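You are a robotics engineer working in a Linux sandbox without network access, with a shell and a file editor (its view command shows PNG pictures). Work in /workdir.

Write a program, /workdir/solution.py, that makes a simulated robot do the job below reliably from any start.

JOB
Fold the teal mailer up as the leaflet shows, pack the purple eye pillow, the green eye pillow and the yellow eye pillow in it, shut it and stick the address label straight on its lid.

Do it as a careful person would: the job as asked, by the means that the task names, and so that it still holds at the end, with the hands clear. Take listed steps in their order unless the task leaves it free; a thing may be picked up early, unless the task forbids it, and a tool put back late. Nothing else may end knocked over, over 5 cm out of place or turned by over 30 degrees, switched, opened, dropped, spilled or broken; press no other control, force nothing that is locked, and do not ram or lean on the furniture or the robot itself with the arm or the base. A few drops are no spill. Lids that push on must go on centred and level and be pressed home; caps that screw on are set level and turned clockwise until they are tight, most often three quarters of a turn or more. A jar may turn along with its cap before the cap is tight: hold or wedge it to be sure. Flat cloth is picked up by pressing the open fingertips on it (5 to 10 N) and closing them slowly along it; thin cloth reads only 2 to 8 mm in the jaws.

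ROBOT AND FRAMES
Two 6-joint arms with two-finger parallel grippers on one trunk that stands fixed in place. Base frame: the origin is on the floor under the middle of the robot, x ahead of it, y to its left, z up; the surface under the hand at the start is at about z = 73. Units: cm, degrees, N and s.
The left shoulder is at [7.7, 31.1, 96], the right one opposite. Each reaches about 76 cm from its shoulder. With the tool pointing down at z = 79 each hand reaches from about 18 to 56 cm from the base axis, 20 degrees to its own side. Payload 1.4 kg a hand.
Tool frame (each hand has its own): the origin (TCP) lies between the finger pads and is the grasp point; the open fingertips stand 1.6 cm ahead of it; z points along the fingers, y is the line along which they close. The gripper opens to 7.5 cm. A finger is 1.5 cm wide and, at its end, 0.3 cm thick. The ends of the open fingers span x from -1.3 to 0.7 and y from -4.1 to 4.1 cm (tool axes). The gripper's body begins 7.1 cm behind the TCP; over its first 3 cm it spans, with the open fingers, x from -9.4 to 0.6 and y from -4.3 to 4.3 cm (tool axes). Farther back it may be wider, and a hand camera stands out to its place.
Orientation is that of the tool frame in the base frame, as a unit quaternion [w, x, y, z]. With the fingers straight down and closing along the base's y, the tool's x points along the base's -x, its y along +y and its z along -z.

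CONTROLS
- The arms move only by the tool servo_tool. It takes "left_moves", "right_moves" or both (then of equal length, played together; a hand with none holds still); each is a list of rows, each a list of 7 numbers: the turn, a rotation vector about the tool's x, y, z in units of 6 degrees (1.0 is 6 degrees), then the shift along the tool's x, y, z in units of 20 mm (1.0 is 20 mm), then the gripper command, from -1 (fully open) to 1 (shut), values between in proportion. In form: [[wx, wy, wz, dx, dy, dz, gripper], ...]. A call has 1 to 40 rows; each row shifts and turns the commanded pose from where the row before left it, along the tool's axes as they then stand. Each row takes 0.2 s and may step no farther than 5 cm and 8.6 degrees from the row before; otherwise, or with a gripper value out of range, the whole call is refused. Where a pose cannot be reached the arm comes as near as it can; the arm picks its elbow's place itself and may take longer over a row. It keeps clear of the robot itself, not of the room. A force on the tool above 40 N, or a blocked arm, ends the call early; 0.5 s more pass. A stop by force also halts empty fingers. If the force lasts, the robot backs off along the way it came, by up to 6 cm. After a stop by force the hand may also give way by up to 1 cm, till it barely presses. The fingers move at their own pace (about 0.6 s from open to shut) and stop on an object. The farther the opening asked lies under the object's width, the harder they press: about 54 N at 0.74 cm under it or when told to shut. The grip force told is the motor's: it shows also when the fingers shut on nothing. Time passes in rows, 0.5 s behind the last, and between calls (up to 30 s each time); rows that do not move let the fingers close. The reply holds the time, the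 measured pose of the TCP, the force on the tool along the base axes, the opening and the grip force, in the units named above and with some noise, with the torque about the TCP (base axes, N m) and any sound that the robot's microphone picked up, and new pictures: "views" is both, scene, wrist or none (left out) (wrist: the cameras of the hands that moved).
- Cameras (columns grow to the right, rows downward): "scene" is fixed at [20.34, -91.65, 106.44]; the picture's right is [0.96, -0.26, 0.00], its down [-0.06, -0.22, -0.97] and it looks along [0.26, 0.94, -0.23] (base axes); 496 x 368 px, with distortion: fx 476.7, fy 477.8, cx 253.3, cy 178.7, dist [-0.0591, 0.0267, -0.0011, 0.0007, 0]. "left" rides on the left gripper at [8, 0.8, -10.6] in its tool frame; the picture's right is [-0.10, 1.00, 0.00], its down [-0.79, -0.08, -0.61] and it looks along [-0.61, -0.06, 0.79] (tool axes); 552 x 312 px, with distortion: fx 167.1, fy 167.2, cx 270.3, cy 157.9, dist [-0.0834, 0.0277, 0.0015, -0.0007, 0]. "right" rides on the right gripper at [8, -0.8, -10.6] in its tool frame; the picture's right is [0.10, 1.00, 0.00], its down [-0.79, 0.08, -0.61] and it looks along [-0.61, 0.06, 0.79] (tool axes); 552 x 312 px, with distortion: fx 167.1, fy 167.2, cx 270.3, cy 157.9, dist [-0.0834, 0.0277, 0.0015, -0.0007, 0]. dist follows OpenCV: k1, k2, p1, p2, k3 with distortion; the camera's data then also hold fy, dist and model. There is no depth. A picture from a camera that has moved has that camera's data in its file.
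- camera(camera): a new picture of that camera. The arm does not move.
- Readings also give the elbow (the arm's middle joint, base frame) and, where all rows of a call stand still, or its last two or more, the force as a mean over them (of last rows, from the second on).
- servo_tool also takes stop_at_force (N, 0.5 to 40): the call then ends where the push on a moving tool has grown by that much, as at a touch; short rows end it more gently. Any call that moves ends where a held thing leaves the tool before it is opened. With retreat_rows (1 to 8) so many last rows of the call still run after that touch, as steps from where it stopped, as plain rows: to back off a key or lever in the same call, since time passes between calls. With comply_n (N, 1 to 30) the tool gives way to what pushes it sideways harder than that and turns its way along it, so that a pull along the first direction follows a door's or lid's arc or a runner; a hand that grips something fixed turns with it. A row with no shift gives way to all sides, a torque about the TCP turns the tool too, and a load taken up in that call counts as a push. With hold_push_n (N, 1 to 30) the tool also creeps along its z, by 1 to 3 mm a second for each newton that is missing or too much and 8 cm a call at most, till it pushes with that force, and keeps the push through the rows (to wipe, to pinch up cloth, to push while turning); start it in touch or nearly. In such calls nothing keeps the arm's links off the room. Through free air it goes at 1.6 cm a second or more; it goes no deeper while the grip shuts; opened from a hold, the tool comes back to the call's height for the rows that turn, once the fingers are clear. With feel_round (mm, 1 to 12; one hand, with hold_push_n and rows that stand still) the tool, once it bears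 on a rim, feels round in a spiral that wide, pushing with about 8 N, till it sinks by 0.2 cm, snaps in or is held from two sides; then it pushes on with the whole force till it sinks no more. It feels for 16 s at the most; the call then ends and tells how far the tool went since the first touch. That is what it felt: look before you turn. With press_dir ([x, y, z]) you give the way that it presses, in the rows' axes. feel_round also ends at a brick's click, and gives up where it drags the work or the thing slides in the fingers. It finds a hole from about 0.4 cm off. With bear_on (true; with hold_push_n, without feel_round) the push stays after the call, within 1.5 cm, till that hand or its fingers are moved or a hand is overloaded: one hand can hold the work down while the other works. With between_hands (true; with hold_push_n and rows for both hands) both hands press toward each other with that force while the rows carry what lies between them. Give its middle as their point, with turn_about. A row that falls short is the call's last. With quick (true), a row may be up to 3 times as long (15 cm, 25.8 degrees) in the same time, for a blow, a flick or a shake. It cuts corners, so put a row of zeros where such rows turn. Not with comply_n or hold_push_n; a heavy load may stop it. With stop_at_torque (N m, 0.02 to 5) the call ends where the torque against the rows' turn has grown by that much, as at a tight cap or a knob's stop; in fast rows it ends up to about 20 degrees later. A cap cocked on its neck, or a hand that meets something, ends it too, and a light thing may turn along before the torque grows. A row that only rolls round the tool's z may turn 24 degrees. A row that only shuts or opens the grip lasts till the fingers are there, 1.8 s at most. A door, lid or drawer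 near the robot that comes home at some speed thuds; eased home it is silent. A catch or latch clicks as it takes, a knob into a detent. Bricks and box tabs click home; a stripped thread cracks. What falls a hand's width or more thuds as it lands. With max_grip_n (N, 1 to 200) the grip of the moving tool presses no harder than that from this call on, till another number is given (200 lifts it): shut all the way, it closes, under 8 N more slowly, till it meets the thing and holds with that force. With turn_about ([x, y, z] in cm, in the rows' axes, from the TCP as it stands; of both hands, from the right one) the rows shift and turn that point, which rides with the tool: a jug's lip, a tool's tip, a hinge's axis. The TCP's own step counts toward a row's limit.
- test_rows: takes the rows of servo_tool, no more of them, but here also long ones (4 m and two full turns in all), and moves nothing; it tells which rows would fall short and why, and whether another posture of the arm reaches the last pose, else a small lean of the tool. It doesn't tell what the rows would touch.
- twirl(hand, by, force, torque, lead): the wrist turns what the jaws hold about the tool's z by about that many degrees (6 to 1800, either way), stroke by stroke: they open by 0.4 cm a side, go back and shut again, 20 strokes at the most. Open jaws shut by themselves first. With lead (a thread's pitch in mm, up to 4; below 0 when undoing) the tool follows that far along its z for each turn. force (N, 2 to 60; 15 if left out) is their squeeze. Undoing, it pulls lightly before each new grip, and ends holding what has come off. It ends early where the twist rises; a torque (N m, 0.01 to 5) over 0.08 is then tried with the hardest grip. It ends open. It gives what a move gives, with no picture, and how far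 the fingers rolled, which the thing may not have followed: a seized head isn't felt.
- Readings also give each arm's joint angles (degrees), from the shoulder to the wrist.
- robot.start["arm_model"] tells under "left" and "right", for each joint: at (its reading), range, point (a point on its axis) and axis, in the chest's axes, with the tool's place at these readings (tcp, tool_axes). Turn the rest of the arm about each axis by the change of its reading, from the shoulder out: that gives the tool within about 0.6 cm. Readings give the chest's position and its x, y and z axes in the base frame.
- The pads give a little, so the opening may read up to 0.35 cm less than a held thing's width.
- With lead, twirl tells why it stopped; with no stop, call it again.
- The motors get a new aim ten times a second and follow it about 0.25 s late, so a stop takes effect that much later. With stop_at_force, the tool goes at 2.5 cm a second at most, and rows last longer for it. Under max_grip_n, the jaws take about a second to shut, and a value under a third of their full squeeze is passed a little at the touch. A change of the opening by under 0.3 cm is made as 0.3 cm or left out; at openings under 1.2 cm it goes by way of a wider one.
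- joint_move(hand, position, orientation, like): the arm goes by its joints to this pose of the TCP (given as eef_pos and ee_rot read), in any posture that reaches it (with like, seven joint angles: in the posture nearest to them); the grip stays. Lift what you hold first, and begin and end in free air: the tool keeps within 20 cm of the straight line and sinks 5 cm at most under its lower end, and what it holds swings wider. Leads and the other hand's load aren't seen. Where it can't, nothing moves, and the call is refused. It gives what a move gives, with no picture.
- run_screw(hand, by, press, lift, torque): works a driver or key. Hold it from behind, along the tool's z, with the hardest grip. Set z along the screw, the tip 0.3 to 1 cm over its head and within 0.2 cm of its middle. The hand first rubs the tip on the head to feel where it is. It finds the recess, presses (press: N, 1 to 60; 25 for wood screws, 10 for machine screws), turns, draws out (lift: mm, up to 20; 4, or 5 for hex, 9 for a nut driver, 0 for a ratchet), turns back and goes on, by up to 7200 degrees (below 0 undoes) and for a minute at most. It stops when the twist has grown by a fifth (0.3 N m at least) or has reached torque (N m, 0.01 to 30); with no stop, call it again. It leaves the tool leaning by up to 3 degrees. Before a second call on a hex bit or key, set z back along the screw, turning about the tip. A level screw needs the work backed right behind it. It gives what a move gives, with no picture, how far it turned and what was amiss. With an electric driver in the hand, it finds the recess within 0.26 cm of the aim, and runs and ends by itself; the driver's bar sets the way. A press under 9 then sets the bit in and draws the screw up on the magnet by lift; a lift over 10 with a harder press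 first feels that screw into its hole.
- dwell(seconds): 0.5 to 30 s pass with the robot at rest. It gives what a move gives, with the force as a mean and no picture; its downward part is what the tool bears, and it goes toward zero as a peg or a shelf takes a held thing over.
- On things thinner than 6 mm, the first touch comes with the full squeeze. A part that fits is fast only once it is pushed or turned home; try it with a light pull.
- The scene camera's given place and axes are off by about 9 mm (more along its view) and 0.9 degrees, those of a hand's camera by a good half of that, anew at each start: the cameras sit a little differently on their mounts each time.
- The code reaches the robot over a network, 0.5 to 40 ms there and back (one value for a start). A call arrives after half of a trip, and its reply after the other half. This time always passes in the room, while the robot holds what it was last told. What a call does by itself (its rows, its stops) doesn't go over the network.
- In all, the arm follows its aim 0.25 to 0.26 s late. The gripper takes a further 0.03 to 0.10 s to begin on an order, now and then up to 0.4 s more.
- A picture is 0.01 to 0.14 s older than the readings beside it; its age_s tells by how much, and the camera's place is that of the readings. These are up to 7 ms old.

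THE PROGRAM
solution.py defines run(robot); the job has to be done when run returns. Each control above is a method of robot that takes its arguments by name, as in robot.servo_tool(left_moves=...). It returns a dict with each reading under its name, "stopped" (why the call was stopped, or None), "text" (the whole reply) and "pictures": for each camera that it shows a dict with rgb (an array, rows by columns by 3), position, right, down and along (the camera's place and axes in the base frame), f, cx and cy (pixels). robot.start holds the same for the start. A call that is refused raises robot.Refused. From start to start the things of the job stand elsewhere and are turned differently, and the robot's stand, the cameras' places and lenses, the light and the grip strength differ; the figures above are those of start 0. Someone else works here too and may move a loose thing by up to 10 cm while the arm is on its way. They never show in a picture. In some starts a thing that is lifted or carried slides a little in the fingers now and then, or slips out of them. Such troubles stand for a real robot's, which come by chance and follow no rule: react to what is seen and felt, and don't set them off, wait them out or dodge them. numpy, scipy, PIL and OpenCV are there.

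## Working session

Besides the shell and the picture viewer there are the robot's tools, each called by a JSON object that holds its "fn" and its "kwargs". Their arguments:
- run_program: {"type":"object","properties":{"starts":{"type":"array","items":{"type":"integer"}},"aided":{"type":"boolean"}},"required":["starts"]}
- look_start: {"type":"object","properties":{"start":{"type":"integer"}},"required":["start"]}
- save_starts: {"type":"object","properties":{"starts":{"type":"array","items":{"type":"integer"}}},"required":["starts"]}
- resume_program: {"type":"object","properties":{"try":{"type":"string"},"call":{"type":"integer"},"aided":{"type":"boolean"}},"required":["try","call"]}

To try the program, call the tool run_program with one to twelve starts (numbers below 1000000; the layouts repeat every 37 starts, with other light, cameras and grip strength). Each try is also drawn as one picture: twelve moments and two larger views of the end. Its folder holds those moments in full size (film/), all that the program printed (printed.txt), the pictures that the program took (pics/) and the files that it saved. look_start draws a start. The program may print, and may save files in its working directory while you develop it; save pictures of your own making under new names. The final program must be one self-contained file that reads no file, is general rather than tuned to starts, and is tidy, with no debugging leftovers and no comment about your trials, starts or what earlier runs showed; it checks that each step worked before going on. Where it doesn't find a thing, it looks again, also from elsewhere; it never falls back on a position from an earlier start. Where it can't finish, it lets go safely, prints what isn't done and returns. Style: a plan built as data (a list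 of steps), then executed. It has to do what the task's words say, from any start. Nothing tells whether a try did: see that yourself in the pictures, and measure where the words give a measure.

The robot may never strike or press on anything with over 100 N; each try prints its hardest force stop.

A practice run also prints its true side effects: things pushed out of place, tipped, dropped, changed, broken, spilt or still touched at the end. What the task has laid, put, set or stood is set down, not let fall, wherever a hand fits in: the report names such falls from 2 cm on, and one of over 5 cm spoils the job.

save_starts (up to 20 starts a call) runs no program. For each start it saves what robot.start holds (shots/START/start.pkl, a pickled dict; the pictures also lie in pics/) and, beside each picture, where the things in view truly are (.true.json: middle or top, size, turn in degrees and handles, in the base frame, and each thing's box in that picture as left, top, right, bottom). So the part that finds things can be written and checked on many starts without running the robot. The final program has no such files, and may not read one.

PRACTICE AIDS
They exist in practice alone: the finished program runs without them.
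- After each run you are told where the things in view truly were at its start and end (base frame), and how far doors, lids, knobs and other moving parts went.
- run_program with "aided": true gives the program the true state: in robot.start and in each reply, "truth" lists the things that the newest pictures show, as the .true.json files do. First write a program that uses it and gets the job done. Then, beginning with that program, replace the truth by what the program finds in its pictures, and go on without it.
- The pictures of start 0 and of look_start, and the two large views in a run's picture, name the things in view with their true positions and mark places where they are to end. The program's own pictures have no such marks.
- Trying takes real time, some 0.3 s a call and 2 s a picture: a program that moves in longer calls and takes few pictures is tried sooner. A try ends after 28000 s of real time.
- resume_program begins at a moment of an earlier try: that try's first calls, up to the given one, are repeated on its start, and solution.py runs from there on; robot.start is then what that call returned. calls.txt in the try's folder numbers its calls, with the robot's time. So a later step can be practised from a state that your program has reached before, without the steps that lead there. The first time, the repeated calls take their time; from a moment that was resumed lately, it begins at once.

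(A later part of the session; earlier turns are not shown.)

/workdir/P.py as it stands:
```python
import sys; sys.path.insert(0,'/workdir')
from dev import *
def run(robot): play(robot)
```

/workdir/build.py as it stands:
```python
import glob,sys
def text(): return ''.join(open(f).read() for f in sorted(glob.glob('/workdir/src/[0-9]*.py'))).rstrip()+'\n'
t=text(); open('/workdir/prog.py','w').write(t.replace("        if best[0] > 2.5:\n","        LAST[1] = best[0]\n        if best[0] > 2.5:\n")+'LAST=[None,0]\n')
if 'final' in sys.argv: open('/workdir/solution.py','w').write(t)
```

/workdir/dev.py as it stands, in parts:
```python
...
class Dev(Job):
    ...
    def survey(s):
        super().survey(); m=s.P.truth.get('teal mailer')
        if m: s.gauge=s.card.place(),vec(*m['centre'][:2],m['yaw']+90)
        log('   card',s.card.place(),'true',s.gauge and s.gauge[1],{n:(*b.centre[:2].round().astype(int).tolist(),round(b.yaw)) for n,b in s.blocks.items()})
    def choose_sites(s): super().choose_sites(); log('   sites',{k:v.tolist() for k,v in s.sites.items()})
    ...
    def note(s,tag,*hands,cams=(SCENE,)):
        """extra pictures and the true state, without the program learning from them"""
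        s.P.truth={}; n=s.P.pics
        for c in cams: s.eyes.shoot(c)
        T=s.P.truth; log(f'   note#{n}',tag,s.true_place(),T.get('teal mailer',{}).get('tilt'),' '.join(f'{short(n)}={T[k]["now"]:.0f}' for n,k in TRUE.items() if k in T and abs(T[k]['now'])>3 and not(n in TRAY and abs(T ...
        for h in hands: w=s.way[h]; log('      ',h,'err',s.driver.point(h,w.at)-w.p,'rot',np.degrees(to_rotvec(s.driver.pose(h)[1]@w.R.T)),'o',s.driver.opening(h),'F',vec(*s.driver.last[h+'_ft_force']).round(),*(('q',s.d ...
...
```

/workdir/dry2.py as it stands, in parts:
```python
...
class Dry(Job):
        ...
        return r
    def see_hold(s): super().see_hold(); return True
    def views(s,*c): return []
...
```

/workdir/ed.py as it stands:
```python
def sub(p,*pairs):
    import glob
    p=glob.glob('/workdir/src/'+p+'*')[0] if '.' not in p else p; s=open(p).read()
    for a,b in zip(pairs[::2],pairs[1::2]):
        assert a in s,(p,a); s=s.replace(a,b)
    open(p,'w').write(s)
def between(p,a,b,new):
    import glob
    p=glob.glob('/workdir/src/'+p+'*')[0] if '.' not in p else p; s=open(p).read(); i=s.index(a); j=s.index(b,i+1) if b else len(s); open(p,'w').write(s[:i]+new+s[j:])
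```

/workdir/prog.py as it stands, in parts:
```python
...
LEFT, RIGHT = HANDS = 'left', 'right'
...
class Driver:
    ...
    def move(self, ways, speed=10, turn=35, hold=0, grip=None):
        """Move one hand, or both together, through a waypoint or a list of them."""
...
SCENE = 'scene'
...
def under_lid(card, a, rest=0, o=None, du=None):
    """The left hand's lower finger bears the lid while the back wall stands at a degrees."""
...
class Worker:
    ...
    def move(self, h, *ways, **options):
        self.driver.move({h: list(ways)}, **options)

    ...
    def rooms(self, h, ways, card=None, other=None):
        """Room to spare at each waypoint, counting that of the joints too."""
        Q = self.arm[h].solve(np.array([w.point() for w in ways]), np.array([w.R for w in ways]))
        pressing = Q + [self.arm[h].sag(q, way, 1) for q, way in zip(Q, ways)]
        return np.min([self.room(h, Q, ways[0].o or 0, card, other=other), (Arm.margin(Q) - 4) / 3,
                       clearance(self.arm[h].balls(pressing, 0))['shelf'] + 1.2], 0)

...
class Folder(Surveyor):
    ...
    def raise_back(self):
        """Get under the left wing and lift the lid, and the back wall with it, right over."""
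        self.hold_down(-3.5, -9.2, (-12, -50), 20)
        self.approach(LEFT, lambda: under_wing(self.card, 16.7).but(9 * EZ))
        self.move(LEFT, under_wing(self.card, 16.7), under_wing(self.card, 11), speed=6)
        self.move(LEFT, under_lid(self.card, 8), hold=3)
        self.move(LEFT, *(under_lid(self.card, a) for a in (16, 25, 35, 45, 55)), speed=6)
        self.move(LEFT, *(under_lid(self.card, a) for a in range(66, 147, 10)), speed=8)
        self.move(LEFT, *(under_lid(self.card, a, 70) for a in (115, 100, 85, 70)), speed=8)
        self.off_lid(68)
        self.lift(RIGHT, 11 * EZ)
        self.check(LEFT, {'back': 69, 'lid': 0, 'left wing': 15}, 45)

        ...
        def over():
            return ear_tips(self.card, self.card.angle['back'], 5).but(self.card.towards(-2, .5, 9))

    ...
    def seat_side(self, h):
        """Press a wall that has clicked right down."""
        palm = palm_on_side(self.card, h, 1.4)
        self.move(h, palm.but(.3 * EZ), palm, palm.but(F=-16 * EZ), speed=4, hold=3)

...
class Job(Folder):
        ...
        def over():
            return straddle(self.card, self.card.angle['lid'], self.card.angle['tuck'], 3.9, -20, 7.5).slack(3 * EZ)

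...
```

```bash
cd /workdir; PYTHONPATH=. python3 - <<'E'
from ed import *
sub('8b',"""        self.move(LEFT, *(under_lid(self.card, a) for a in range(66, 147, 10)), speed=8)
""","""        over = [under_lid(self.card, a) for a in range(66, 147, 10)]
        self.move(LEFT, *over[:None if self.rooms(LEFT, over[-1:])[0] > -1.2 else -1], speed=8)
""")
sub('dev.py',"    def see_hold(s):","    def seat_side(s,h): super().seat_side(h); s.note('seated',h,cams=(SCENE,h))\n    def see_hold(s):",
"{n:(*b.centre[:2].round().astype(int).tolist(),round(b.yaw)) for n,b in s.blocks.items()})","{n:(*b.centre[:2].round().astype(int).tolist(),round(b.yaw)) for n,b in s.blocks.items()},'foot',s.blocks['leaflet'].centre[0]-10)")
E
python3 build.py; python3 dry2.py 16 20 | cut -c1-400; cp P.py solution.py; cat S.sh
```

```text
16 637s 310c 93p 11cpu 31,-8,8 41,-6,0 39,-2,0 41,-6,0 [39 28]>[44 31]90 [54 24]>[52 31]90 ([0, -45], np.float64(0.2)) ([0, 0], np.float64(0.2)) | take_label r label -1.9
20 658s 313c 95p 14cpu 31,2,8 39,4,0 39,12,-8 41,0,0 [35 36]>[52 41]90 [44 21]>[35 43]90 drag[22 36] ([0, -45], np.float64(0.2)) ([0, 0], np.float64(0.2)) | raise_back l shelf -0.3; raise_back l turn -2.2; take_label r label -1.9
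# S.sh run : one line per start + troubles
for d in /workdir/runs/$1_start*; do echo "== ${d##*_}"; grep -E "^\[|TROUBLE|STOP|GAVE|Error|!!|force\[|short" $d/log.txt | awk '/^\[/{last=$0; if($0~/END/)print; next} {if(last!=""){print last; last=""} print}' | sed 's/  */ /g; s/ (the readings.*//; s/the force on the tool passed its limit at//; s/stopped in //' | cut -c1-${W:-130}; done
```

{"fn": "run_program", "kwargs": {"starts": [90,94,15,18,19,21,22,24,25,28,29,31], "aided": true}}

```text
start 90: the program ran to its end; ended at 907 s after 590 calls; force stops 0; side effects: none; picture: runs/124_start90/film.png
truly, at the start (base frame, cm): teal mailer middle [31.7, -3.7, 73.1], turned -119.0 degrees; eye pillow middle [25.3, 25.6, 73.9], turned -19.0 degrees; teal mailer inside top [32.0, -3.9, 73.3], turned -119.0 degrees; eye pillow middle [38.6, 28.1, 73.9], turned -151.0 degrees; eye pillow middle [54.5, 23.6, 73.9], turned -142.0 degrees; address label middle [50.6, -38.9, 80.5], turned -115.0 degrees; teal mailer left inner wall middle [41.9, 14.9, 73.1], turned to 0.0 degrees (shut 90.0, open 0.0); teal mailer left front ear middle [29.6, 12.8, 73.1], turned to -0.0 degrees (shut 90.0, open 0.0); teal mailer left wall top middle [40.2, 11.8, 73.1], turned to 0.0 degrees (shut 90.0, open 0.0); teal mailer left outer wall middle [38.5, 8.6, 73.1], turned to 0.0 degrees (shut 90.0, open 0.0); teal mailer left back ear middle [46.7, 3.4, 73.1], turned to 0.0 degrees (shut 90.0, open 0.0); teal mailer front wall middle [23.0, 1.0, 73.1], turned to 0.0 degrees (shut 90.0, open 0.0); teal mailer right outer wall middle [24.9, -16.1, 73.1], turned to 0.0 degrees (shut 90.0, open 0.0); teal mailer right front ear middle [16.6, -10.9, 73.1], turned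 to -0.0 degrees (shut 90.0, open 0.0); teal mailer right wall top middle [23.2, -19.2, 73.1], turned to 0.0 degrees (shut 90.0, open 0.0); teal mailer back wall middle [40.4, -8.5, 73.1], turned to -0.0 degrees (shut 90.0, open 0.0)
truly, at the end (base frame, cm): address label middle [46.8, 2.1, 79.6], turned -79.0 degrees; foam insert middle [31.7, 43.5, 75.3], turned -89.0 degrees; greeting card middle [49.3, 42.5, 76.6], turned -90.0 degrees; teal mailer left wall top middle [44.0, 14.3, 79.7], turned to 89.6 degrees (shut 90.0, open 0.0); teal mailer left front ear middle [40.4, 13.5, 76.3], turned to 89.6 degrees (shut 90.0, open 0.0); teal mailer left outer wall middle [44.0, 14.6, 76.4], turned to 89.6 degrees (shut 90.0, open 0.0); card holder middle [49.2, 42.5, 73.9], turned -90.0 degrees; teal mailer left inner wall middle [44.1, 13.9, 76.5], turned to 89.7 degrees (shut 90.0, open 0.0); lavender tube middle [49.2, 49.5, 76.8], turned -90.0 degrees; label feeder middle [54.0, -40.5, 76.7], turned -115.0 degrees; roll-on bottle middle [49.2, 55.0, 76.2], turned -90.0 degrees; gift tray middle [31.7, 62.0, 75.1], turned -90.0 degrees; teal mailer right wall top middle [48.2, -6.3, 79.7], turned to 78.6 degrees (shut 90.0, open 0.0); teal mailer lid middle [46.1, 4.0, 79.4], turned to 90.9 degrees (shut 90.0, open 0.0); teal mailer front wall middle [39.6, 2.6, 76.4], turned to 89.2 degrees (shut 90.0, open 0.0); teal mailer tuck flap middle [39.9, 2.7, 76.3], turned to 88.8 degrees (shut 90.0, open 0.0)
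truly, parts that move: teal mailer left inner wall turns from 90 (shut) to 0 (open) degrees: 0 at the start, -0.3 to 110.2 on the way, 89.7 at the end; teal mailer left front ear turns from 90 (shut) to 0 (open) degrees: -0 at the start, -0 to 164.9 on the way, 89.6 at the end; teal mailer left wall top turns from 90 (shut) to 0 (open) degrees: 0 at the start, -0.3 to 99.5 on the way, 89.6 at the end; teal mailer left outer wall turns from 90 (shut) to 0 (open) degrees: 0 at the start, 0 to 90.4 on the way, 89.6 at the end; teal mailer left back ear turns from 90 (shut) to 0 (open) degrees: 0 at the start, -31.2 to 157.2 on the way, 89.6 at the end; teal mailer front wall turns from 90 (shut) to 0 (open) degrees: 0 at the start, 0 to 89.5 on the way, 89.2 at the end; teal mailer right outer wall turns from 90 (shut) to 0 (open) degrees: 0 at the start, -0.2 to 90.3 on the way, 89.7 at the end; teal mailer right front ear turns from 90 (shut) to 0 (open) degrees: -0 at the start, -0 to 165.2 on the way, 89.6 at the end

start 94: the program ran to its end; ended at 852 s after 541 calls; force stops 0; side effects: none; picture: runs/124_start94/film.png
truly, at the start (base frame, cm): teal mailer middle [27.5, -1.3, 73.1], turned -94.0 degrees; eye pillow middle [21.7, 36.4, 73.9], turned 171.0 degrees; teal mailer inside top [27.9, -1.4, 73.3], turned -94.0 degrees; eye pillow middle [34.9, 35.5, 73.9], turned -31.0 degrees; eye pillow middle [44.3, 20.8, 73.9], turned 71.0 degrees; address label middle [45.9, -24.6, 80.5], turned -125.0 degrees; teal mailer left inner wall middle [29.0, 19.8, 73.1], turned to 0.0 degrees (shut 90.0, open 0.0); teal mailer left wall top middle [28.8, 16.3, 73.1], turned to 0.0 degrees (shut 90.0, open 0.0); teal mailer back wall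 middle [37.4, -2.0, 73.1], turned to -0.0 degrees (shut 90.0, open 0.0); teal mailer left outer wall middle [28.5, 12.7, 73.1], turned to 0.0 degrees (shut 90.0, open 0.0); teal mailer front wall middle [17.6, -0.6, 73.1], turned to 0.0 degrees (shut 90.0, open 0.0); teal mailer right outer wall middle [26.5, -15.4, 73.1], turned to 0.0 degrees (shut 90.0, open 0.0); teal mailer left back ear middle [38.2, 11.4, 73.1], turned to 0.0 degrees (shut 90.0, open 0.0); teal mailer right back ear middle [36.3, -15.5, 73.1], turned to 0.0 degrees (shut 90.0, open 0.0); teal mailer right front ear middle [16.8, -14.1, 73.1], turned to -0.0 degrees (shut 90.0, open 0.0); teal mailer right wall top middle [26.2, -19.0, 73.1], turned to 0.0 degrees (shut 90.0, open 0.0)
truly, at the end (base frame, cm): address label middle [48.0, 2.4, 79.6], turned -79.0 degrees; label feeder middle [49.0, -26.8, 76.7], turned -125.0 degrees; teal mailer left wall top middle [44.8, 14.3, 79.6], turned to 91.0 degrees (shut 90.0, open 0.0); foam insert middle [31.7, 53.5, 75.3], turned -89.0 degrees; teal mailer left front ear middle [41.2, 13.5, 76.3], turned to 89.6 degrees (shut 90.0, open 0.0); teal mailer left outer wall middle [44.8, 14.6, 76.4], turned to 89.6 degrees (shut 90.0, open 0.0); teal mailer left inner wall middle [44.9, 14.0, 76.4], turned to 88.3 degrees (shut 90.0, open 0.0); cheek plate middle [41.7, -54.6, 76.4], turned -90.0 degrees; greeting card middle [49.3, 52.5, 76.6], turned -90.0 degrees; guide rod middle [28.4, -58.0, 75.0], turned -90.0 degrees; card holder middle [49.2, 52.5, 73.9], turned -90.0 degrees; tear bar middle [23.5, -58.0, 75.4], turned -90.0 degrees; cheek plate middle [41.7, -58.2, 76.4], turned -90.0 degrees; bar holder middle [25.7, -58.0, 74.0], turned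 -90.0 degrees; cheek holder middle [41.7, -60.0, 73.7], turned -90.0 degrees; cheek plate middle [41.7, -61.8, 76.4], turned 90.0 degrees
truly, parts that move: teal mailer left inner wall turns from 90 (shut) to 0 (open) degrees: 0 at the start, -0.2 to 108.6 on the way, 88.3 at the end; teal mailer left wall top turns from 90 (shut) to 0 (open) degrees: 0 at the start, -0.3 to 98.8 on the way, 91 at the end; teal mailer back wall turns from 90 (shut) to 0 (open) degrees: -0 at the start, -0.1 to 150.1 on the way, 91.2 at the end; teal mailer left outer wall turns from 90 (shut) to 0 (open) degrees: 0 at the start, 0 to 90.2 on the way, 89.6 at the end; teal mailer front wall turns from 90 (shut) to 0 (open) degrees: 0 at the start, 0 to 89.5 on the way, 89.2 at the end; teal mailer right outer wall turns from 90 (shut) to 0 (open) degrees: 0 at the start, -0.1 to 90.4 on the way, 89.6 at the end; teal mailer left back ear turns from 90 (shut) to 0 (open) degrees: 0 at the start, -31.9 to 160.4 on the way, 89.6 at the end; teal mailer right back ear turns from 90 (shut) to 0 (open) degrees: 0 at the start, -22.8 to 164.1 on the way, 89.6 at the end

start 15: the program ran to its end; ended at 919 s after 616 calls; force stops 1, the hardest at 40 N; side effects: order box left front ear is still touched; order box left back ear is still touched; picture: runs/124_start15/film.png
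truly, at the start (base frame, cm): teal mailer middle [39.5, -2.0, 73.1], turned -78.0 degrees; eye pillow middle [36.8, 35.0, 73.9], turned 109.0 degrees; teal mailer inside top [39.9, -1.9, 73.3], turned -78.0 degrees; eye pillow middle [50.7, 31.4, 73.9], turned 0.0 degrees; eye pillow middle [64.6, 28.5, 73.9], turned 164.0 degrees; address label middle [58.3, -25.2, 80.5], turned -87.0 degrees; teal mailer front wall middle [29.9, -4.1, 73.1], turned to 0.0 degrees (shut 90.0, open 0.0); teal mailer right front ear middle [32.9, -17.2, 73.1], turned to -0.0 degrees (shut 90.0, open 0.0); teal mailer right outer wall middle [42.5, -15.7, 73.1], turned to 0.0 degrees (shut 90.0, open 0.0); teal mailer right wall top middle [43.3, -19.2, 73.1], turned to 0.0 degrees (shut 90.0, open 0.0); teal mailer left inner wall middle [35.0, 18.8, 73.1], turned to 0.0 degrees (shut 90.0, open 0.0); teal mailer left wall top middle [35.7, 15.3, 73.1], turned to 0.0 degrees (shut 90.0, open 0.0); teal mailer right inner wall middle [44.1, -22.7, 73.1], turned to 0.0 degrees (shut 90.0, open 0.0); teal mailer left front ear middle [27.1, 9.1, 73.1], turned to -0.0 degrees (shut 90.0, open 0.0); teal mailer left outer wall middle [36.5, 11.8, 73.1], turned to 0.0 degrees (shut 90.0, open 0.0); teal mailer back wall middle [49.2, 0.2, 73.1], turned to -0.0 degrees (shut 90.0, open 0.0)
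truly, at the end (base frame, cm): teal mailer middle [44.3, 11.4, 73.1], turned -85.0 degrees; eye pillow middle [35.4, 43.5, 73.9], turned 0.0 degrees; teal mailer inside top [44.7, 11.4, 73.3], turned -85.0 degrees; eye pillow middle [44.0, 43.3, 73.9], turned 0.0 degrees; eye pillow middle [52.6, 41.0, 73.9], turned -180.0 degrees; address label middle [58.3, -25.2, 80.5], turned -87.0 degrees; teal mailer left outer wall middle [43.0, 25.4, 73.2], turned to 0.1 degrees (shut 90.0, open 0.0); teal mailer left back ear middle [46.9, 22.3, 76.2], turned to 87.6 degrees (shut 90.0, open 0.0); teal mailer left front ear middle [39.3, 21.6, 76.6], turned to 86.8 degrees (shut 90.0, open 0.0); teal mailer right inner wall middle [45.3, -0.3, 79.7], turned to 74.5 degrees (shut 90.0, open 0.0); teal mailer left wall top middle [42.7, 29.0, 73.2], turned to 0.0 degrees (shut 90.0, open 0.0); teal mailer right wall top middle [45.6, -3.4, 78.6], turned to 39.6 degrees (shut 90.0, open 0.0); teal mailer right front ear middle [41.2, 0.4, 76.6], turned to 87.0 degrees (shut 90.0, open 0.0); teal mailer right lid wing middle [52.0, -0.1, 86.3], turned to -3.2 degrees (shut 90.0, open 0.0); teal mailer left inner wall middle [42.4, 32.5, 73.2], turned to -0.0 degrees (shut 90.0, open 0.0); teal mailer right outer wall middle [45.4, -1.4, 75.7], turned to 51.5 degrees (shut 90.0, open 0.0)
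truly, parts that move: teal mailer front wall turns from 90 (shut) to 0 (open) degrees: 0 at the start, 0 to 91.8 on the way, 82.8 at the end; teal mailer right front ear turns from 90 (shut) to 0 (open) degrees: -0 at the start, -0 to 172 on the way, 87 at the end; teal mailer right outer wall turns from 90 (shut) to 0 (open) degrees: 0 at the start, -0.1 to 91 on the way, 51.5 at the end; teal mailer right wall top turns from 90 (shut) to 0 (open) degrees: 0 at the start, -10.8 to 72.2 on the way, 39.6 at the end; teal mailer left inner wall turns from 90 (shut) to 0 (open) degrees: 0 at the start, -0.3 to 0.1 on the way, -0 at the end; teal mailer left wall top turns from 90 (shut) to 0 (open) degrees: 0 at the start, -0.2 to 0.4 on the way, 0 at the end; teal mailer right inner wall turns from 90 (shut) to 0 (open) degrees: 0 at the start, 0 to 129.3 on the way, 74.5 at the end; teal mailer left front ear turns from 90 (shut) to 0 (open) degrees: -0 at the start, -0 to 164.8 on the way, 86.8 at the end
gave up: fold the front and the right side

start 18: the program ran to its end; ended at 779 s after 495 calls; force stops 1, the hardest at 40 N; side effects: order box is still touched; order box left front ear is still touched; order box left back ear is still touched; order box left side is still touched; picture: runs/124_start18/film.png
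truly, at the start (base frame, cm): teal mailer middle [41.2, -0.6, 73.1], turned -89.0 degrees; eye pillow middle [31.9, 32.8, 73.9], turned -10.0 degrees; teal mailer inside top [41.6, -0.6, 73.3], turned -89.0 degrees; eye pillow middle [43.5, 34.4, 73.9], turned -6.0 degrees; eye pillow middle [63.4, 29.8, 73.9], turned -79.0 degrees; address label middle [48.9, -34.4, 80.5], turned -89.0 degrees; teal mailer left inner wall middle [40.9, 20.6, 73.1], turned to 0.0 degrees (shut 90.0, open 0.0); teal mailer left wall top middle [41.0, 17.1, 73.1], turned to 0.0 degrees (shut 90.0, open 0.0); teal mailer left outer wall middle [41.0, 13.5, 73.1], turned to 0.0 degrees (shut 90.0, open 0.0); teal mailer left front ear middle [31.3, 12.8, 73.1], turned to -0.0 degrees (shut 90.0, open 0.0); teal mailer left back ear middle [50.8, 13.0, 73.1], turned to 0.0 degrees (shut 90.0, open 0.0); tear bar middle [33.5, -58.0, 75.4], turned -90.0 degrees; guide rod middle [38.4, -58.0, 75.0], turned -90.0 degrees; bar holder middle [35.7, -58.0, 74.0], turned -90.0 degrees; teal mailer front wall middle [31.3, -0.7, 73.1], turned to 0.0 degrees (shut 90.0, open 0.0); label feeder middle [52.7, -34.4, 76.7], turned -89.0 degrees
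truly, at the end (base frame, cm): teal mailer middle [41.4, 10.6, 73.1], turned -81.0 degrees; eye pillow middle [35.2, 42.7, 73.9], turned -179.0 degrees; teal mailer inside top [41.8, 10.7, 73.3], turned -81.0 degrees; eye pillow middle [43.6, 43.1, 73.9], turned -179.0 degrees; eye pillow middle [52.3, 41.3, 73.9], turned -179.0 degrees; address label middle [48.9, -34.4, 80.5], turned -89.0 degrees; teal mailer left outer wall middle [39.1, 24.5, 73.2], turned to 0.6 degrees (shut 90.0, open 0.0); teal mailer left back ear middle [43.3, 21.6, 76.3], turned to 89.0 degrees (shut 90.0, open 0.0); teal mailer left front ear middle [35.6, 20.4, 76.7], turned to 88.0 degrees (shut 90.0, open 0.0); teal mailer left wall top middle [38.5, 28.1, 73.2], turned to 0.0 degrees (shut 90.0, open 0.0); teal mailer right lid wing middle [50.1, -0.2, 86.3], turned to -5.4 degrees (shut 90.0, open 0.0); teal mailer left inner wall middle [37.9, 31.5, 73.2], turned to -0.1 degrees (shut 90.0, open 0.0); teal mailer right front ear middle [39.0, -0.5, 76.7], turned to 87.6 degrees (shut 90.0, open 0.0); teal mailer right inner wall middle [44.1, -6.0, 78.2], turned to 76.9 degrees (shut 90.0, open 0.0); teal mailer front wall middle [34.4, 9.5, 76.3], turned to 82.2 degrees (shut 90.0, open 0.0); teal mailer back wall middle [47.9, 11.7, 76.4], turned to 89.8 degrees (shut 90.0, open 0.0)
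truly, parts that move: teal mailer left inner wall turns from 90 (shut) to 0 (open) degrees: 0 at the start, -0.3 to 0 on the way, -0.1 at the end; teal mailer left wall top turns from 90 (shut) to 0 (open) degrees: 0 at the start, -0.2 to 0.5 on the way, 0 at the end; teal mailer left outer wall turns from 90 (shut) to 0 (open) degrees: 0 at the start, -0.3 to 6.1 on the way, 0.6 at the end; teal mailer left front ear turns from 90 (shut) to 0 (open) degrees: -0 at the start, -0 to 166.5 on the way, 88 at the end; teal mailer left back ear turns from 90 (shut) to 0 (open) degrees: 0 at the start, -29.9 to 160.5 on the way, 89 at the end; teal mailer front wall turns from 90 (shut) to 0 (open) degrees: 0 at the start, 0 to 91.4 on the way, 82.2 at the end; teal mailer right inner wall turns from 90 (shut) to 0 (open) degrees: 0 at the start, 0 to 135.3 on the way, 76.9 at the end; teal mailer right wall top turns from 90 (shut) to 0 (open) degrees: 0 at the start, -7.4 to 71.7 on the way, 13.8 at the end
gave up: fold the front and the right side

start 19: the program ran to its end; ended at 707 s after 469 calls; force stops 3, the hardest at 56 N; side effects: eye pillow was dropped, not set down; eye pillow was let fall 11 cm into its place; picture: runs/124_start19/film.png
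truly, at the start (base frame, cm): teal mailer middle [41.3, -10.7, 73.1], turned -90.0 degrees; eye pillow middle [36.8, 22.6, 73.9], turned -128.0 degrees; teal mailer inside top [41.7, -10.7, 73.3], turned -90.0 degrees; eye pillow middle [46.8, 36.9, 73.9], turned -12.0 degrees; eye pillow middle [52.5, 21.2, 73.9], turned -107.0 degrees; address label middle [60.7, -35.5, 80.5], turned -65.0 degrees; teal mailer front wall middle [31.4, -10.8, 73.1], turned to 0.0 degrees (shut 90.0, open 0.0); teal mailer right front ear middle [31.6, -24.2, 73.1], turned to -0.0 degrees (shut 90.0, open 0.0); teal mailer right outer wall middle [41.3, -24.8, 73.1], turned to 0.0 degrees (shut 90.0, open 0.0); teal mailer right wall top middle [41.3, -28.4, 73.1], turned to 0.0 degrees (shut 90.0, open 0.0); teal mailer right inner wall middle [41.3, -31.9, 73.1], turned to 0.0 degrees (shut 90.0, open 0.0); teal mailer back wall middle [51.2, -10.7, 73.1], turned to -0.0 degrees (shut 90.0, open 0.0); teal mailer right back ear middle [51.1, -24.2, 73.1], turned to 0.0 degrees (shut 90.0, open 0.0); teal mailer left front ear middle [31.5, 2.7, 73.1], turned to -0.0 degrees (shut 90.0, open 0.0); teal mailer left inner wall middle [41.2, 10.5, 73.1], turned to 0.0 degrees (shut 90.0, open 0.0); teal mailer left outer wall middle [41.3, 3.4, 73.1], turned to 0.0 degrees (shut 90.0, open 0.0)
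truly, at the end (base frame, cm): teal mailer middle [41.9, -1.6, 73.1], turned -87.0 degrees; eye pillow middle [42.9, -0.7, 74.2], turned 4.0 degrees; teal mailer inside top [42.3, -1.6, 73.3], turned -87.0 degrees; eye pillow middle [31.3, 9.4, 73.9], turned 0.0 degrees; eye pillow middle [52.9, 36.0, 73.9], turned -180.0 degrees; address label middle [60.7, -35.5, 80.5], turned -65.0 degrees; teal mailer left wall top middle [41.3, 8.9, 79.7], turned to 89.8 degrees (shut 90.0, open 0.0); teal mailer left outer wall middle [41.3, 9.2, 76.4], turned to 89.6 degrees (shut 90.0, open 0.0); teal mailer left inner wall middle [41.3, 8.5, 76.5], turned to 89.6 degrees (shut 90.0, open 0.0); teal mailer front wall middle [35.2, -2.0, 76.4], turned to 89.3 degrees (shut 90.0, open 0.0); teal mailer right wall top middle [42.4, -12.1, 79.7], turned to 80.5 degrees (shut 90.0, open 0.0); teal mailer right outer wall middle [42.4, -12.4, 76.4], turned to 89.6 degrees (shut 90.0, open 0.0); teal mailer right inner wall middle [42.4, -11.7, 76.6], turned to 98.7 degrees (shut 90.0, open 0.0); teal mailer right lid wing middle [49.5, -13.4, 86.3], turned to -1.3 degrees (shut 90.0, open 0.0); teal mailer left lid wing middle [48.3, 10.9, 86.3], turned to -3.0 degrees (shut 90.0, open 0.0); teal mailer back wall middle [48.5, -1.3, 76.4], turned to 89.2 degrees (shut 90.0, open 0.0)
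truly, parts that move: teal mailer front wall turns from 90 (shut) to 0 (open) degrees: 0 at the start, 0 to 89.3 on the way, 89.3 at the end; teal mailer right front ear turns from 90 (shut) to 0 (open) degrees: -0 at the start, -0 to 171.3 on the way, 89.6 at the end; teal mailer right outer wall turns from 90 (shut) to 0 (open) degrees: 0 at the start, -0.1 to 90.3 on the way, 89.6 at the end; teal mailer right wall top turns from 90 (shut) to 0 (open) degrees: 0 at the start, 0 to 81.7 on the way, 80.5 at the end; teal mailer right inner wall turns from 90 (shut) to 0 (open) degrees: 0 at the start, 0 to 115.5 on the way, 98.7 at the end; teal mailer back wall turns from 90 (shut) to 0 (open) degrees: -0 at the start, -0.1 to 149.6 on the way, 89.2 at the end; teal mailer right back ear turns from 90 (shut) to 0 (open) degrees: 0 at the start, -13.5 to 166.2 on the way, 89.6 at the end; teal mailer left front ear turns from 90 (shut) to 0 (open) degrees: -0 at the start, -0 to 168.1 on the way, 89.6 at the end
gave up: pack the green eye pillow

start 21: the program ran to its end; ended at 843 s after 534 calls; force stops 1, the hardest at 40 N; side effects: none; picture: runs/124_start21/film.png
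truly, at the start (base frame, cm): teal mailer middle [41.7, 3.5, 73.1], turned -110.0 degrees; eye pillow middle [32.6, 37.0, 73.9], turned -154.0 degrees; teal mailer inside top [42.0, 3.4, 73.3], turned -110.0 degrees; eye pillow middle [47.7, 38.8, 73.9], turned -179.0 degrees; eye pillow middle [64.7, 20.9, 73.9], turned -10.0 degrees; address label middle [56.8, -26.8, 80.5], turned -120.0 degrees; teal mailer right front ear middle [27.9, -5.9, 73.1], turned to -0.0 degrees (shut 90.0, open 0.0); teal mailer right outer wall middle [36.9, -9.8, 73.1], turned to 0.0 degrees (shut 90.0, open 0.0); teal mailer right wall top middle [35.7, -13.1, 73.1], turned to 0.0 degrees (shut 90.0, open 0.0); teal mailer front wall middle [32.4, 6.8, 73.1], turned to 0.0 degrees (shut 90.0, open 0.0); teal mailer right inner wall middle [34.5, -16.5, 73.1], turned to 0.0 degrees (shut 90.0, open 0.0); teal mailer right back ear middle [46.3, -12.5, 73.1], turned to 0.0 degrees (shut 90.0, open 0.0); teal mailer back wall middle [51.0, 0.2, 73.1], turned to -0.0 degrees (shut 90.0, open 0.0); foam insert middle [41.7, 53.5, 75.3], turned -89.0 degrees; teal mailer left front ear middle [37.0, 19.5, 73.1], turned to -0.0 degrees (shut 90.0, open 0.0); teal mailer left outer wall middle [46.4, 16.8, 73.1], turned to 0.0 degrees (shut 90.0, open 0.0)
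truly, at the end (base frame, cm): address label middle [46.2, -0.3, 79.6], turned -81.0 degrees; teal mailer left wall top middle [44.2, 11.9, 79.7], turned to 85.6 degrees (shut 90.0, open 0.0); foam insert middle [41.7, 53.5, 75.3], turned -89.0 degrees; teal mailer left outer wall middle [44.2, 12.3, 76.4], turned to 89.6 degrees (shut 90.0, open 0.0); teal mailer left inner wall middle [44.3, 11.6, 76.5], turned to 93.7 degrees (shut 90.0, open 0.0); tear bar middle [33.5, -58.0, 75.4], turned -90.0 degrees; guide rod middle [38.4, -58.0, 75.0], turned -90.0 degrees; bar holder middle [35.7, -58.0, 74.0], turned -90.0 degrees; teal mailer right wall top middle [47.7, -8.8, 79.7], turned to 84.2 degrees (shut 90.0, open 0.0); teal mailer right outer wall middle [47.8, -9.2, 76.4], turned to 89.6 degrees (shut 90.0, open 0.0); cheek plate middle [51.7, -54.6, 76.4], turned -90.0 degrees; label feeder middle [60.1, -28.7, 76.7], turned -120.0 degrees; teal mailer right inner wall middle [47.6, -8.4, 76.5], turned to 95.1 degrees (shut 90.0, open 0.0); cheek plate middle [51.7, -58.2, 76.4], turned -90.0 degrees; teal mailer lid middle [46.0, 1.6, 79.4], turned to 90.9 degrees (shut 90.0, open 0.0); teal mailer front wall middle [39.4, 0.5, 76.4], turned to 89.2 degrees (shut 90.0, open 0.0)
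truly, parts that move: teal mailer right front ear turns from 90 (shut) to 0 (open) degrees: -0 at the start, -0 to 167.8 on the way, 89.6 at the end; teal mailer right outer wall turns from 90 (shut) to 0 (open) degrees: 0 at the start, -0.1 to 90.4 on the way, 89.6 at the end; teal mailer right wall top turns from 90 (shut) to 0 (open) degrees: 0 at the start, 0 to 95.4 on the way, 84.2 at the end; teal mailer front wall turns from 90 (shut) to 0 (open) degrees: 0 at the start, 0 to 89.5 on the way, 89.2 at the end; teal mailer right inner wall turns from 90 (shut) to 0 (open) degrees: 0 at the start, 0 to 109.7 on the way, 95.1 at the end; teal mailer right back ear turns from 90 (shut) to 0 (open) degrees: 0 at the start, -15 to 168.6 on the way, 89.6 at the end; teal mailer back wall turns from 90 (shut) to 0 (open) degrees: -0 at the start, -0.1 to 150.1 on the way, 91.1 at the end; teal mailer left front ear turns from 90 (shut) to 0 (open) degrees: -0 at the start, -0 to 166.2 on the way, 89.6 at the end

start 22: the program ran to its end; ended at 748 s after 525 calls; force stops 2, the hardest at 40 N; side effects: order box left back ear is still touched; order box left front ear is still touched; picture: runs/124_start22/film.png
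truly, at the start (base frame, cm): teal mailer middle [29.2, -10.7, 73.1], turned -73.0 degrees; eye pillow middle [26.7, 25.6, 73.9], turned -51.0 degrees; teal mailer inside top [29.6, -10.6, 73.3], turned -73.0 degrees; eye pillow middle [45.3, 31.1, 73.9], turned 122.0 degrees; eye pillow middle [49.4, 16.2, 73.9], turned 17.0 degrees; address label middle [51.3, -35.5, 80.5], turned -98.0 degrees; teal mailer back wall middle [38.7, -7.8, 73.1], turned to -0.0 degrees (shut 90.0, open 0.0); teal mailer front wall middle [19.8, -13.6, 73.1], turned to 0.0 degrees (shut 90.0, open 0.0); teal mailer right outer wall middle [33.4, -24.2, 73.1], turned to 0.0 degrees (shut 90.0, open 0.0); teal mailer left back ear middle [34.6, 5.1, 73.1], turned to 0.0 degrees (shut 90.0, open 0.0); teal mailer left inner wall middle [23.0, 9.6, 73.1], turned to 0.0 degrees (shut 90.0, open 0.0); teal mailer right back ear middle [42.6, -20.7, 73.1], turned to 0.0 degrees (shut 90.0, open 0.0); teal mailer right front ear middle [23.9, -26.5, 73.1], turned to -0.0 degrees (shut 90.0, open 0.0); teal mailer left lid wing middle [44.6, 6.7, 73.1], turned to 0.0 degrees (shut 90.0, open 0.0); teal mailer right wall top middle [34.5, -27.6, 73.1], turned to 0.0 degrees (shut 90.0, open 0.0); teal mailer left wall top middle [24.0, 6.2, 73.1], turned to 0.0 degrees (shut 90.0, open 0.0)
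truly, at the end (base frame, cm): teal mailer middle [41.4, -0.7, 73.3], turned -83.0 degrees; eye pillow middle [51.9, 30.8, 73.9], turned 6.0 degrees; eye pillow middle [43.3, 31.5, 73.9], turned 0.0 degrees; address label middle [43.1, -32.4, 73.0], turned -127.0 degrees; teal mailer left back ear middle [43.9, 10.5, 76.8], turned to 84.9 degrees (shut 90.0, open 0.0); teal mailer left outer wall middle [39.6, 13.3, 73.3], turned to 0.4 degrees (shut 90.0, open 0.0); teal mailer left front ear middle [34.8, 9.4, 77.2], turned to 82.3 degrees (shut 90.0, open 0.0); teal mailer left wall top middle [39.2, 16.9, 73.4], turned to 0.3 degrees (shut 90.0, open 0.0); teal mailer right wall top middle [43.2, -15.6, 78.7], turned to 18.4 degrees (shut 90.0, open 0.0); teal mailer left inner wall middle [38.7, 20.4, 73.4], turned to 0.4 degrees (shut 90.0, open 0.0); teal mailer right outer wall middle [43.0, -13.5, 75.9], turned to 51.3 degrees (shut 90.0, open 0.0); teal mailer right inner wall middle [43.0, -14.3, 81.9], turned to 46.8 degrees (shut 90.0, open 0.0); teal mailer back wall middle [48.2, 0.2, 76.7], turned to 85.2 degrees (shut 90.0, open 0.0); teal mailer left lid wing middle [47.6, 12.3, 86.6], turned to 0.9 degrees (shut 90.0, open 0.0); teal mailer front wall middle [33.5, -1.7, 76.1], turned to 66.1 degrees (shut 90.0, open 0.0); label feeder middle [55.1, -36.0, 76.7], turned -99.0 degrees
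truly, parts that move: teal mailer back wall turns from 90 (shut) to 0 (open) degrees: -0 at the start, -0.1 to 147.8 on the way, 85.2 at the end; teal mailer front wall turns from 90 (shut) to 0 (open) degrees: 0 at the start, -1.2 to 87.1 on the way, 66.1 at the end; teal mailer right outer wall turns from 90 (shut) to 0 (open) degrees: 0 at the start, -1.7 to 92.5 on the way, 51.3 at the end; teal mailer left back ear turns from 90 (shut) to 0 (open) degrees: 0 at the start, -25.4 to 151.4 on the way, 84.9 at the end; teal mailer left inner wall turns from 90 (shut) to 0 (open) degrees: 0 at the start, -0.3 to 1.6 on the way, 0.4 at the end; teal mailer right back ear turns from 90 (shut) to 0 (open) degrees: 0 at the start, -20.9 to 170.2 on the way, 90.1 at the end; teal mailer right front ear turns from 90 (shut) to 0 (open) degrees: -0 at the start, -0.2 to 168.3 on the way, 92 at the end; teal mailer left lid wing turns from 90 (shut) to 0 (open) degrees: 0 at the start, -12.7 to 36.8 on the way, 0.9 at the end
gave up: fold the front and the right side

start 24: the program ran to its end; ended at 849 s after 544 calls; force stops 0; side effects: none; picture: runs/124_start24/film.png
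truly, at the start (base frame, cm): teal mailer middle [39.4, -7.6, 73.1], turned -72.0 degrees; eye pillow middle [33.4, 31.1, 73.9], turned 25.0 degrees; teal mailer inside top [39.8, -7.5, 73.3], turned -72.0 degrees; eye pillow middle [49.6, 23.1, 73.9], turned 3.0 degrees; eye pillow middle [60.6, 32.6, 73.9], turned -87.0 degrees; address label middle [59.6, -34.3, 80.5], turned -60.0 degrees; teal mailer front wall middle [30.0, -10.6, 73.1], turned to 0.0 degrees (shut 90.0, open 0.0); teal mailer left front ear middle [26.0, 2.3, 73.1], turned to -0.0 degrees (shut 90.0, open 0.0); teal mailer left outer wall middle [35.2, 5.8, 73.1], turned to 0.0 degrees (shut 90.0, open 0.0); teal mailer right front ear middle [34.2, -23.4, 73.1], turned to -0.0 degrees (shut 90.0, open 0.0); teal mailer back wall middle [48.9, -4.6, 73.1], turned to -0.0 degrees (shut 90.0, open 0.0); teal mailer right outer wall middle [43.7, -21.1, 73.1], turned to 0.0 degrees (shut 90.0, open 0.0); teal mailer left wall top middle [34.1, 9.2, 73.1], turned to 0.0 degrees (shut 90.0, open 0.0); foam insert middle [41.7, 48.5, 75.3], turned -89.0 degrees; teal mailer right wall top middle [44.8, -24.5, 73.1], turned to 0.0 degrees (shut 90.0, open 0.0); teal mailer left back ear middle [44.7, 8.2, 73.1], turned to 0.0 degrees (shut 90.0, open 0.0)
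truly, at the end (base frame, cm): address label middle [46.3, 0.9, 79.6], turned -78.0 degrees; foam insert middle [41.7, 48.5, 75.3], turned -89.0 degrees; teal mailer left wall top middle [43.3, 13.0, 79.7], turned to 89.0 degrees (shut 90.0, open 0.0); teal mailer left outer wall middle [43.3, 13.3, 76.4], turned to 89.6 degrees (shut 90.0, open 0.0); teal mailer left inner wall middle [43.4, 12.6, 76.5], turned to 90.4 degrees (shut 90.0, open 0.0); teal mailer right wall top middle [48.2, -7.5, 79.7], turned to 84.4 degrees (shut 90.0, open 0.0); teal mailer right outer wall middle [48.3, -7.8, 76.4], turned to 89.6 degrees (shut 90.0, open 0.0); tear bar middle [33.5, -63.0, 75.4], turned -90.0 degrees; teal mailer right inner wall middle [48.1, -7.1, 76.5], turned to 95.0 degrees (shut 90.0, open 0.0); greeting card middle [59.3, 47.5, 76.6], turned -90.0 degrees; guide rod middle [38.4, -63.0, 75.0], turned -90.0 degrees; label feeder middle [62.9, -32.4, 76.7], turned -60.0 degrees; bar holder middle [35.7, -63.0, 74.0], turned -90.0 degrees; teal mailer lid middle [45.8, 2.8, 79.4], turned to 91.0 degrees (shut 90.0, open 0.0); card holder middle [59.2, 47.5, 73.9], turned -90.0 degrees; teal mailer front wall middle [39.3, 1.2, 76.4], turned to 89.3 degrees (shut 90.0, open 0.0)
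truly, parts that move: teal mailer front wall turns from 90 (shut) to 0 (open) degrees: 0 at the start, 0 to 89.5 on the way, 89.3 at the end; teal mailer left front ear turns from 90 (shut) to 0 (open) degrees: -0 at the start, -0 to 165.5 on the way, 89.6 at the end; teal mailer left outer wall turns from 90 (shut) to 0 (open) degrees: 0 at the start, 0 to 90.4 on the way, 89.6 at the end; teal mailer right front ear turns from 90 (shut) to 0 (open) degrees: -0 at the start, -0.2 to 166.5 on the way, 89.6 at the end; teal mailer back wall turns from 90 (shut) to 0 (open) degrees: -0 at the start, -0.1 to 150.3 on the way, 91.1 at the end; teal mailer right outer wall turns from 90 (shut) to 0 (open) degrees: 0 at the start, -0.1 to 90.4 on the way, 89.6 at the end; teal mailer left wall top turns from 90 (shut) to 0 (open) degrees: 0 at the start, -0.2 to 99.3 on the way, 89 at the end; teal mailer right wall top turns from 90 (shut) to 0 (open) degrees: 0 at the start, 0 to 97 on the way, 84.4 at the end

start 25: the program ran to its end; ended at 991 s after 615 calls; force stops 0; side effects: none; picture: runs/124_start25/film.png
truly, at the start (base frame, cm): teal mailer middle [33.7, -12.6, 73.1], turned -74.0 degrees; eye pillow middle [27.3, 21.7, 73.9], turned -23.0 degrees; teal mailer inside top [34.1, -12.5, 73.3], turned -74.0 degrees; eye pillow middle [38.3, 18.3, 73.9], turned 17.0 degrees; eye pillow middle [54.5, 21.9, 73.9], turned -178.0 degrees; address label middle [50.9, -35.4, 80.5], turned -113.0 degrees; foam insert middle [36.7, 43.5, 75.3], turned -89.0 degrees; gift tray middle [36.7, 62.0, 75.1], turned -90.0 degrees; teal mailer back wall middle [43.2, -9.8, 73.1], turned to -0.0 degrees (shut 90.0, open 0.0); teal mailer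 right outer wall middle [37.6, -26.2, 73.1], turned to 0.0 degrees (shut 90.0, open 0.0); teal mailer front wall middle [24.2, -15.4, 73.1], turned to 0.0 degrees (shut 90.0, open 0.0); teal mailer right back ear middle [46.8, -22.8, 73.1], turned to 0.0 degrees (shut 90.0, open 0.0); teal mailer right wall top middle [38.6, -29.6, 73.1], turned to 0.0 degrees (shut 90.0, open 0.0); teal mailer right front ear middle [28.1, -28.3, 73.1], turned to -0.0 degrees (shut 90.0, open 0.0); lavender tube middle [54.2, 49.5, 76.8], turned -90.0 degrees; teal mailer right inner wall middle [39.6, -33.0, 73.1], turned to 0.0 degrees (shut 90.0, open 0.0)
truly, at the end (base frame, cm): address label middle [47.6, 0.6, 79.6], turned -77.0 degrees; foam insert middle [36.7, 43.5, 75.3], turned -89.0 degrees; teal mailer left wall top middle [44.1, 12.5, 79.7], turned to 83.4 degrees (shut 90.0, open 0.0); label feeder middle [54.4, -36.9, 76.7], turned -113.0 degrees; teal mailer left outer wall middle [44.0, 12.8, 76.4], turned to 89.6 degrees (shut 90.0, open 0.0); greeting card middle [54.3, 42.5, 76.6], turned -90.0 degrees; teal mailer left inner wall middle [44.2, 12.1, 76.5], turned to 95.9 degrees (shut 90.0, open 0.0); card holder middle [54.2, 42.5, 73.9], turned -90.0 degrees; lavender tube middle [54.2, 49.5, 76.8], turned -90.0 degrees; gift tray middle [36.7, 62.0, 75.1], turned -90.0 degrees; teal mailer right wall top middle [49.1, -8.0, 79.7], turned to 77.7 degrees (shut 90.0, open 0.0); teal mailer right outer wall middle [49.2, -8.3, 76.4], turned to 89.7 degrees (shut 90.0, open 0.0); teal mailer right inner wall middle [49.1, -7.6, 76.6], turned to 101.5 degrees (shut 90.0, open 0.0); roll-on bottle middle [54.2, 55.0, 76.2], turned -90.0 degrees; teal mailer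 lid middle [46.7, 2.2, 79.4], turned to 91.0 degrees (shut 90.0, open 0.0); teal mailer front wall middle [40.1, 0.6, 76.4], turned to 89.3 degrees (shut 90.0, open 0.0)
truly, parts that move: teal mailer back wall turns from 90 (shut) to 0 (open) degrees: -0 at the start, -0.1 to 149.3 on the way, 91 at the end; teal mailer right outer wall turns from 90 (shut) to 0 (open) degrees: 0 at the start, -0.1 to 90.3 on the way, 89.7 at the end; teal mailer front wall turns from 90 (shut) to 0 (open) degrees: 0 at the start, 0 to 89.5 on the way, 89.3 at the end; teal mailer right back ear turns from 90 (shut) to 0 (open) degrees: 0 at the start, -18.8 to 170 on the way, 89.6 at the end; teal mailer right wall top turns from 90 (shut) to 0 (open) degrees: 0 at the start, 0 to 80.8 on the way, 77.7 at the end; teal mailer right front ear turns from 90 (shut) to 0 (open) degrees: -0 at the start, -0.3 to 164.4 on the way, 89.6 at the end; teal mailer right inner wall turns from 90 (shut) to 0 (open) degrees: 0 at the start, 0 to 117 on the way, 101.5 at the end; teal mailer left outer wall turns from 90 (shut) to 0 (open) degrees: 0 at the start, 0 to 90.4 on the way, 89.6 at the end

start 28: the program ran to its end; ended at 869 s after 576 calls; force stops 1, the hardest at 40 N; side effects: none; picture: runs/124_start28/film.png
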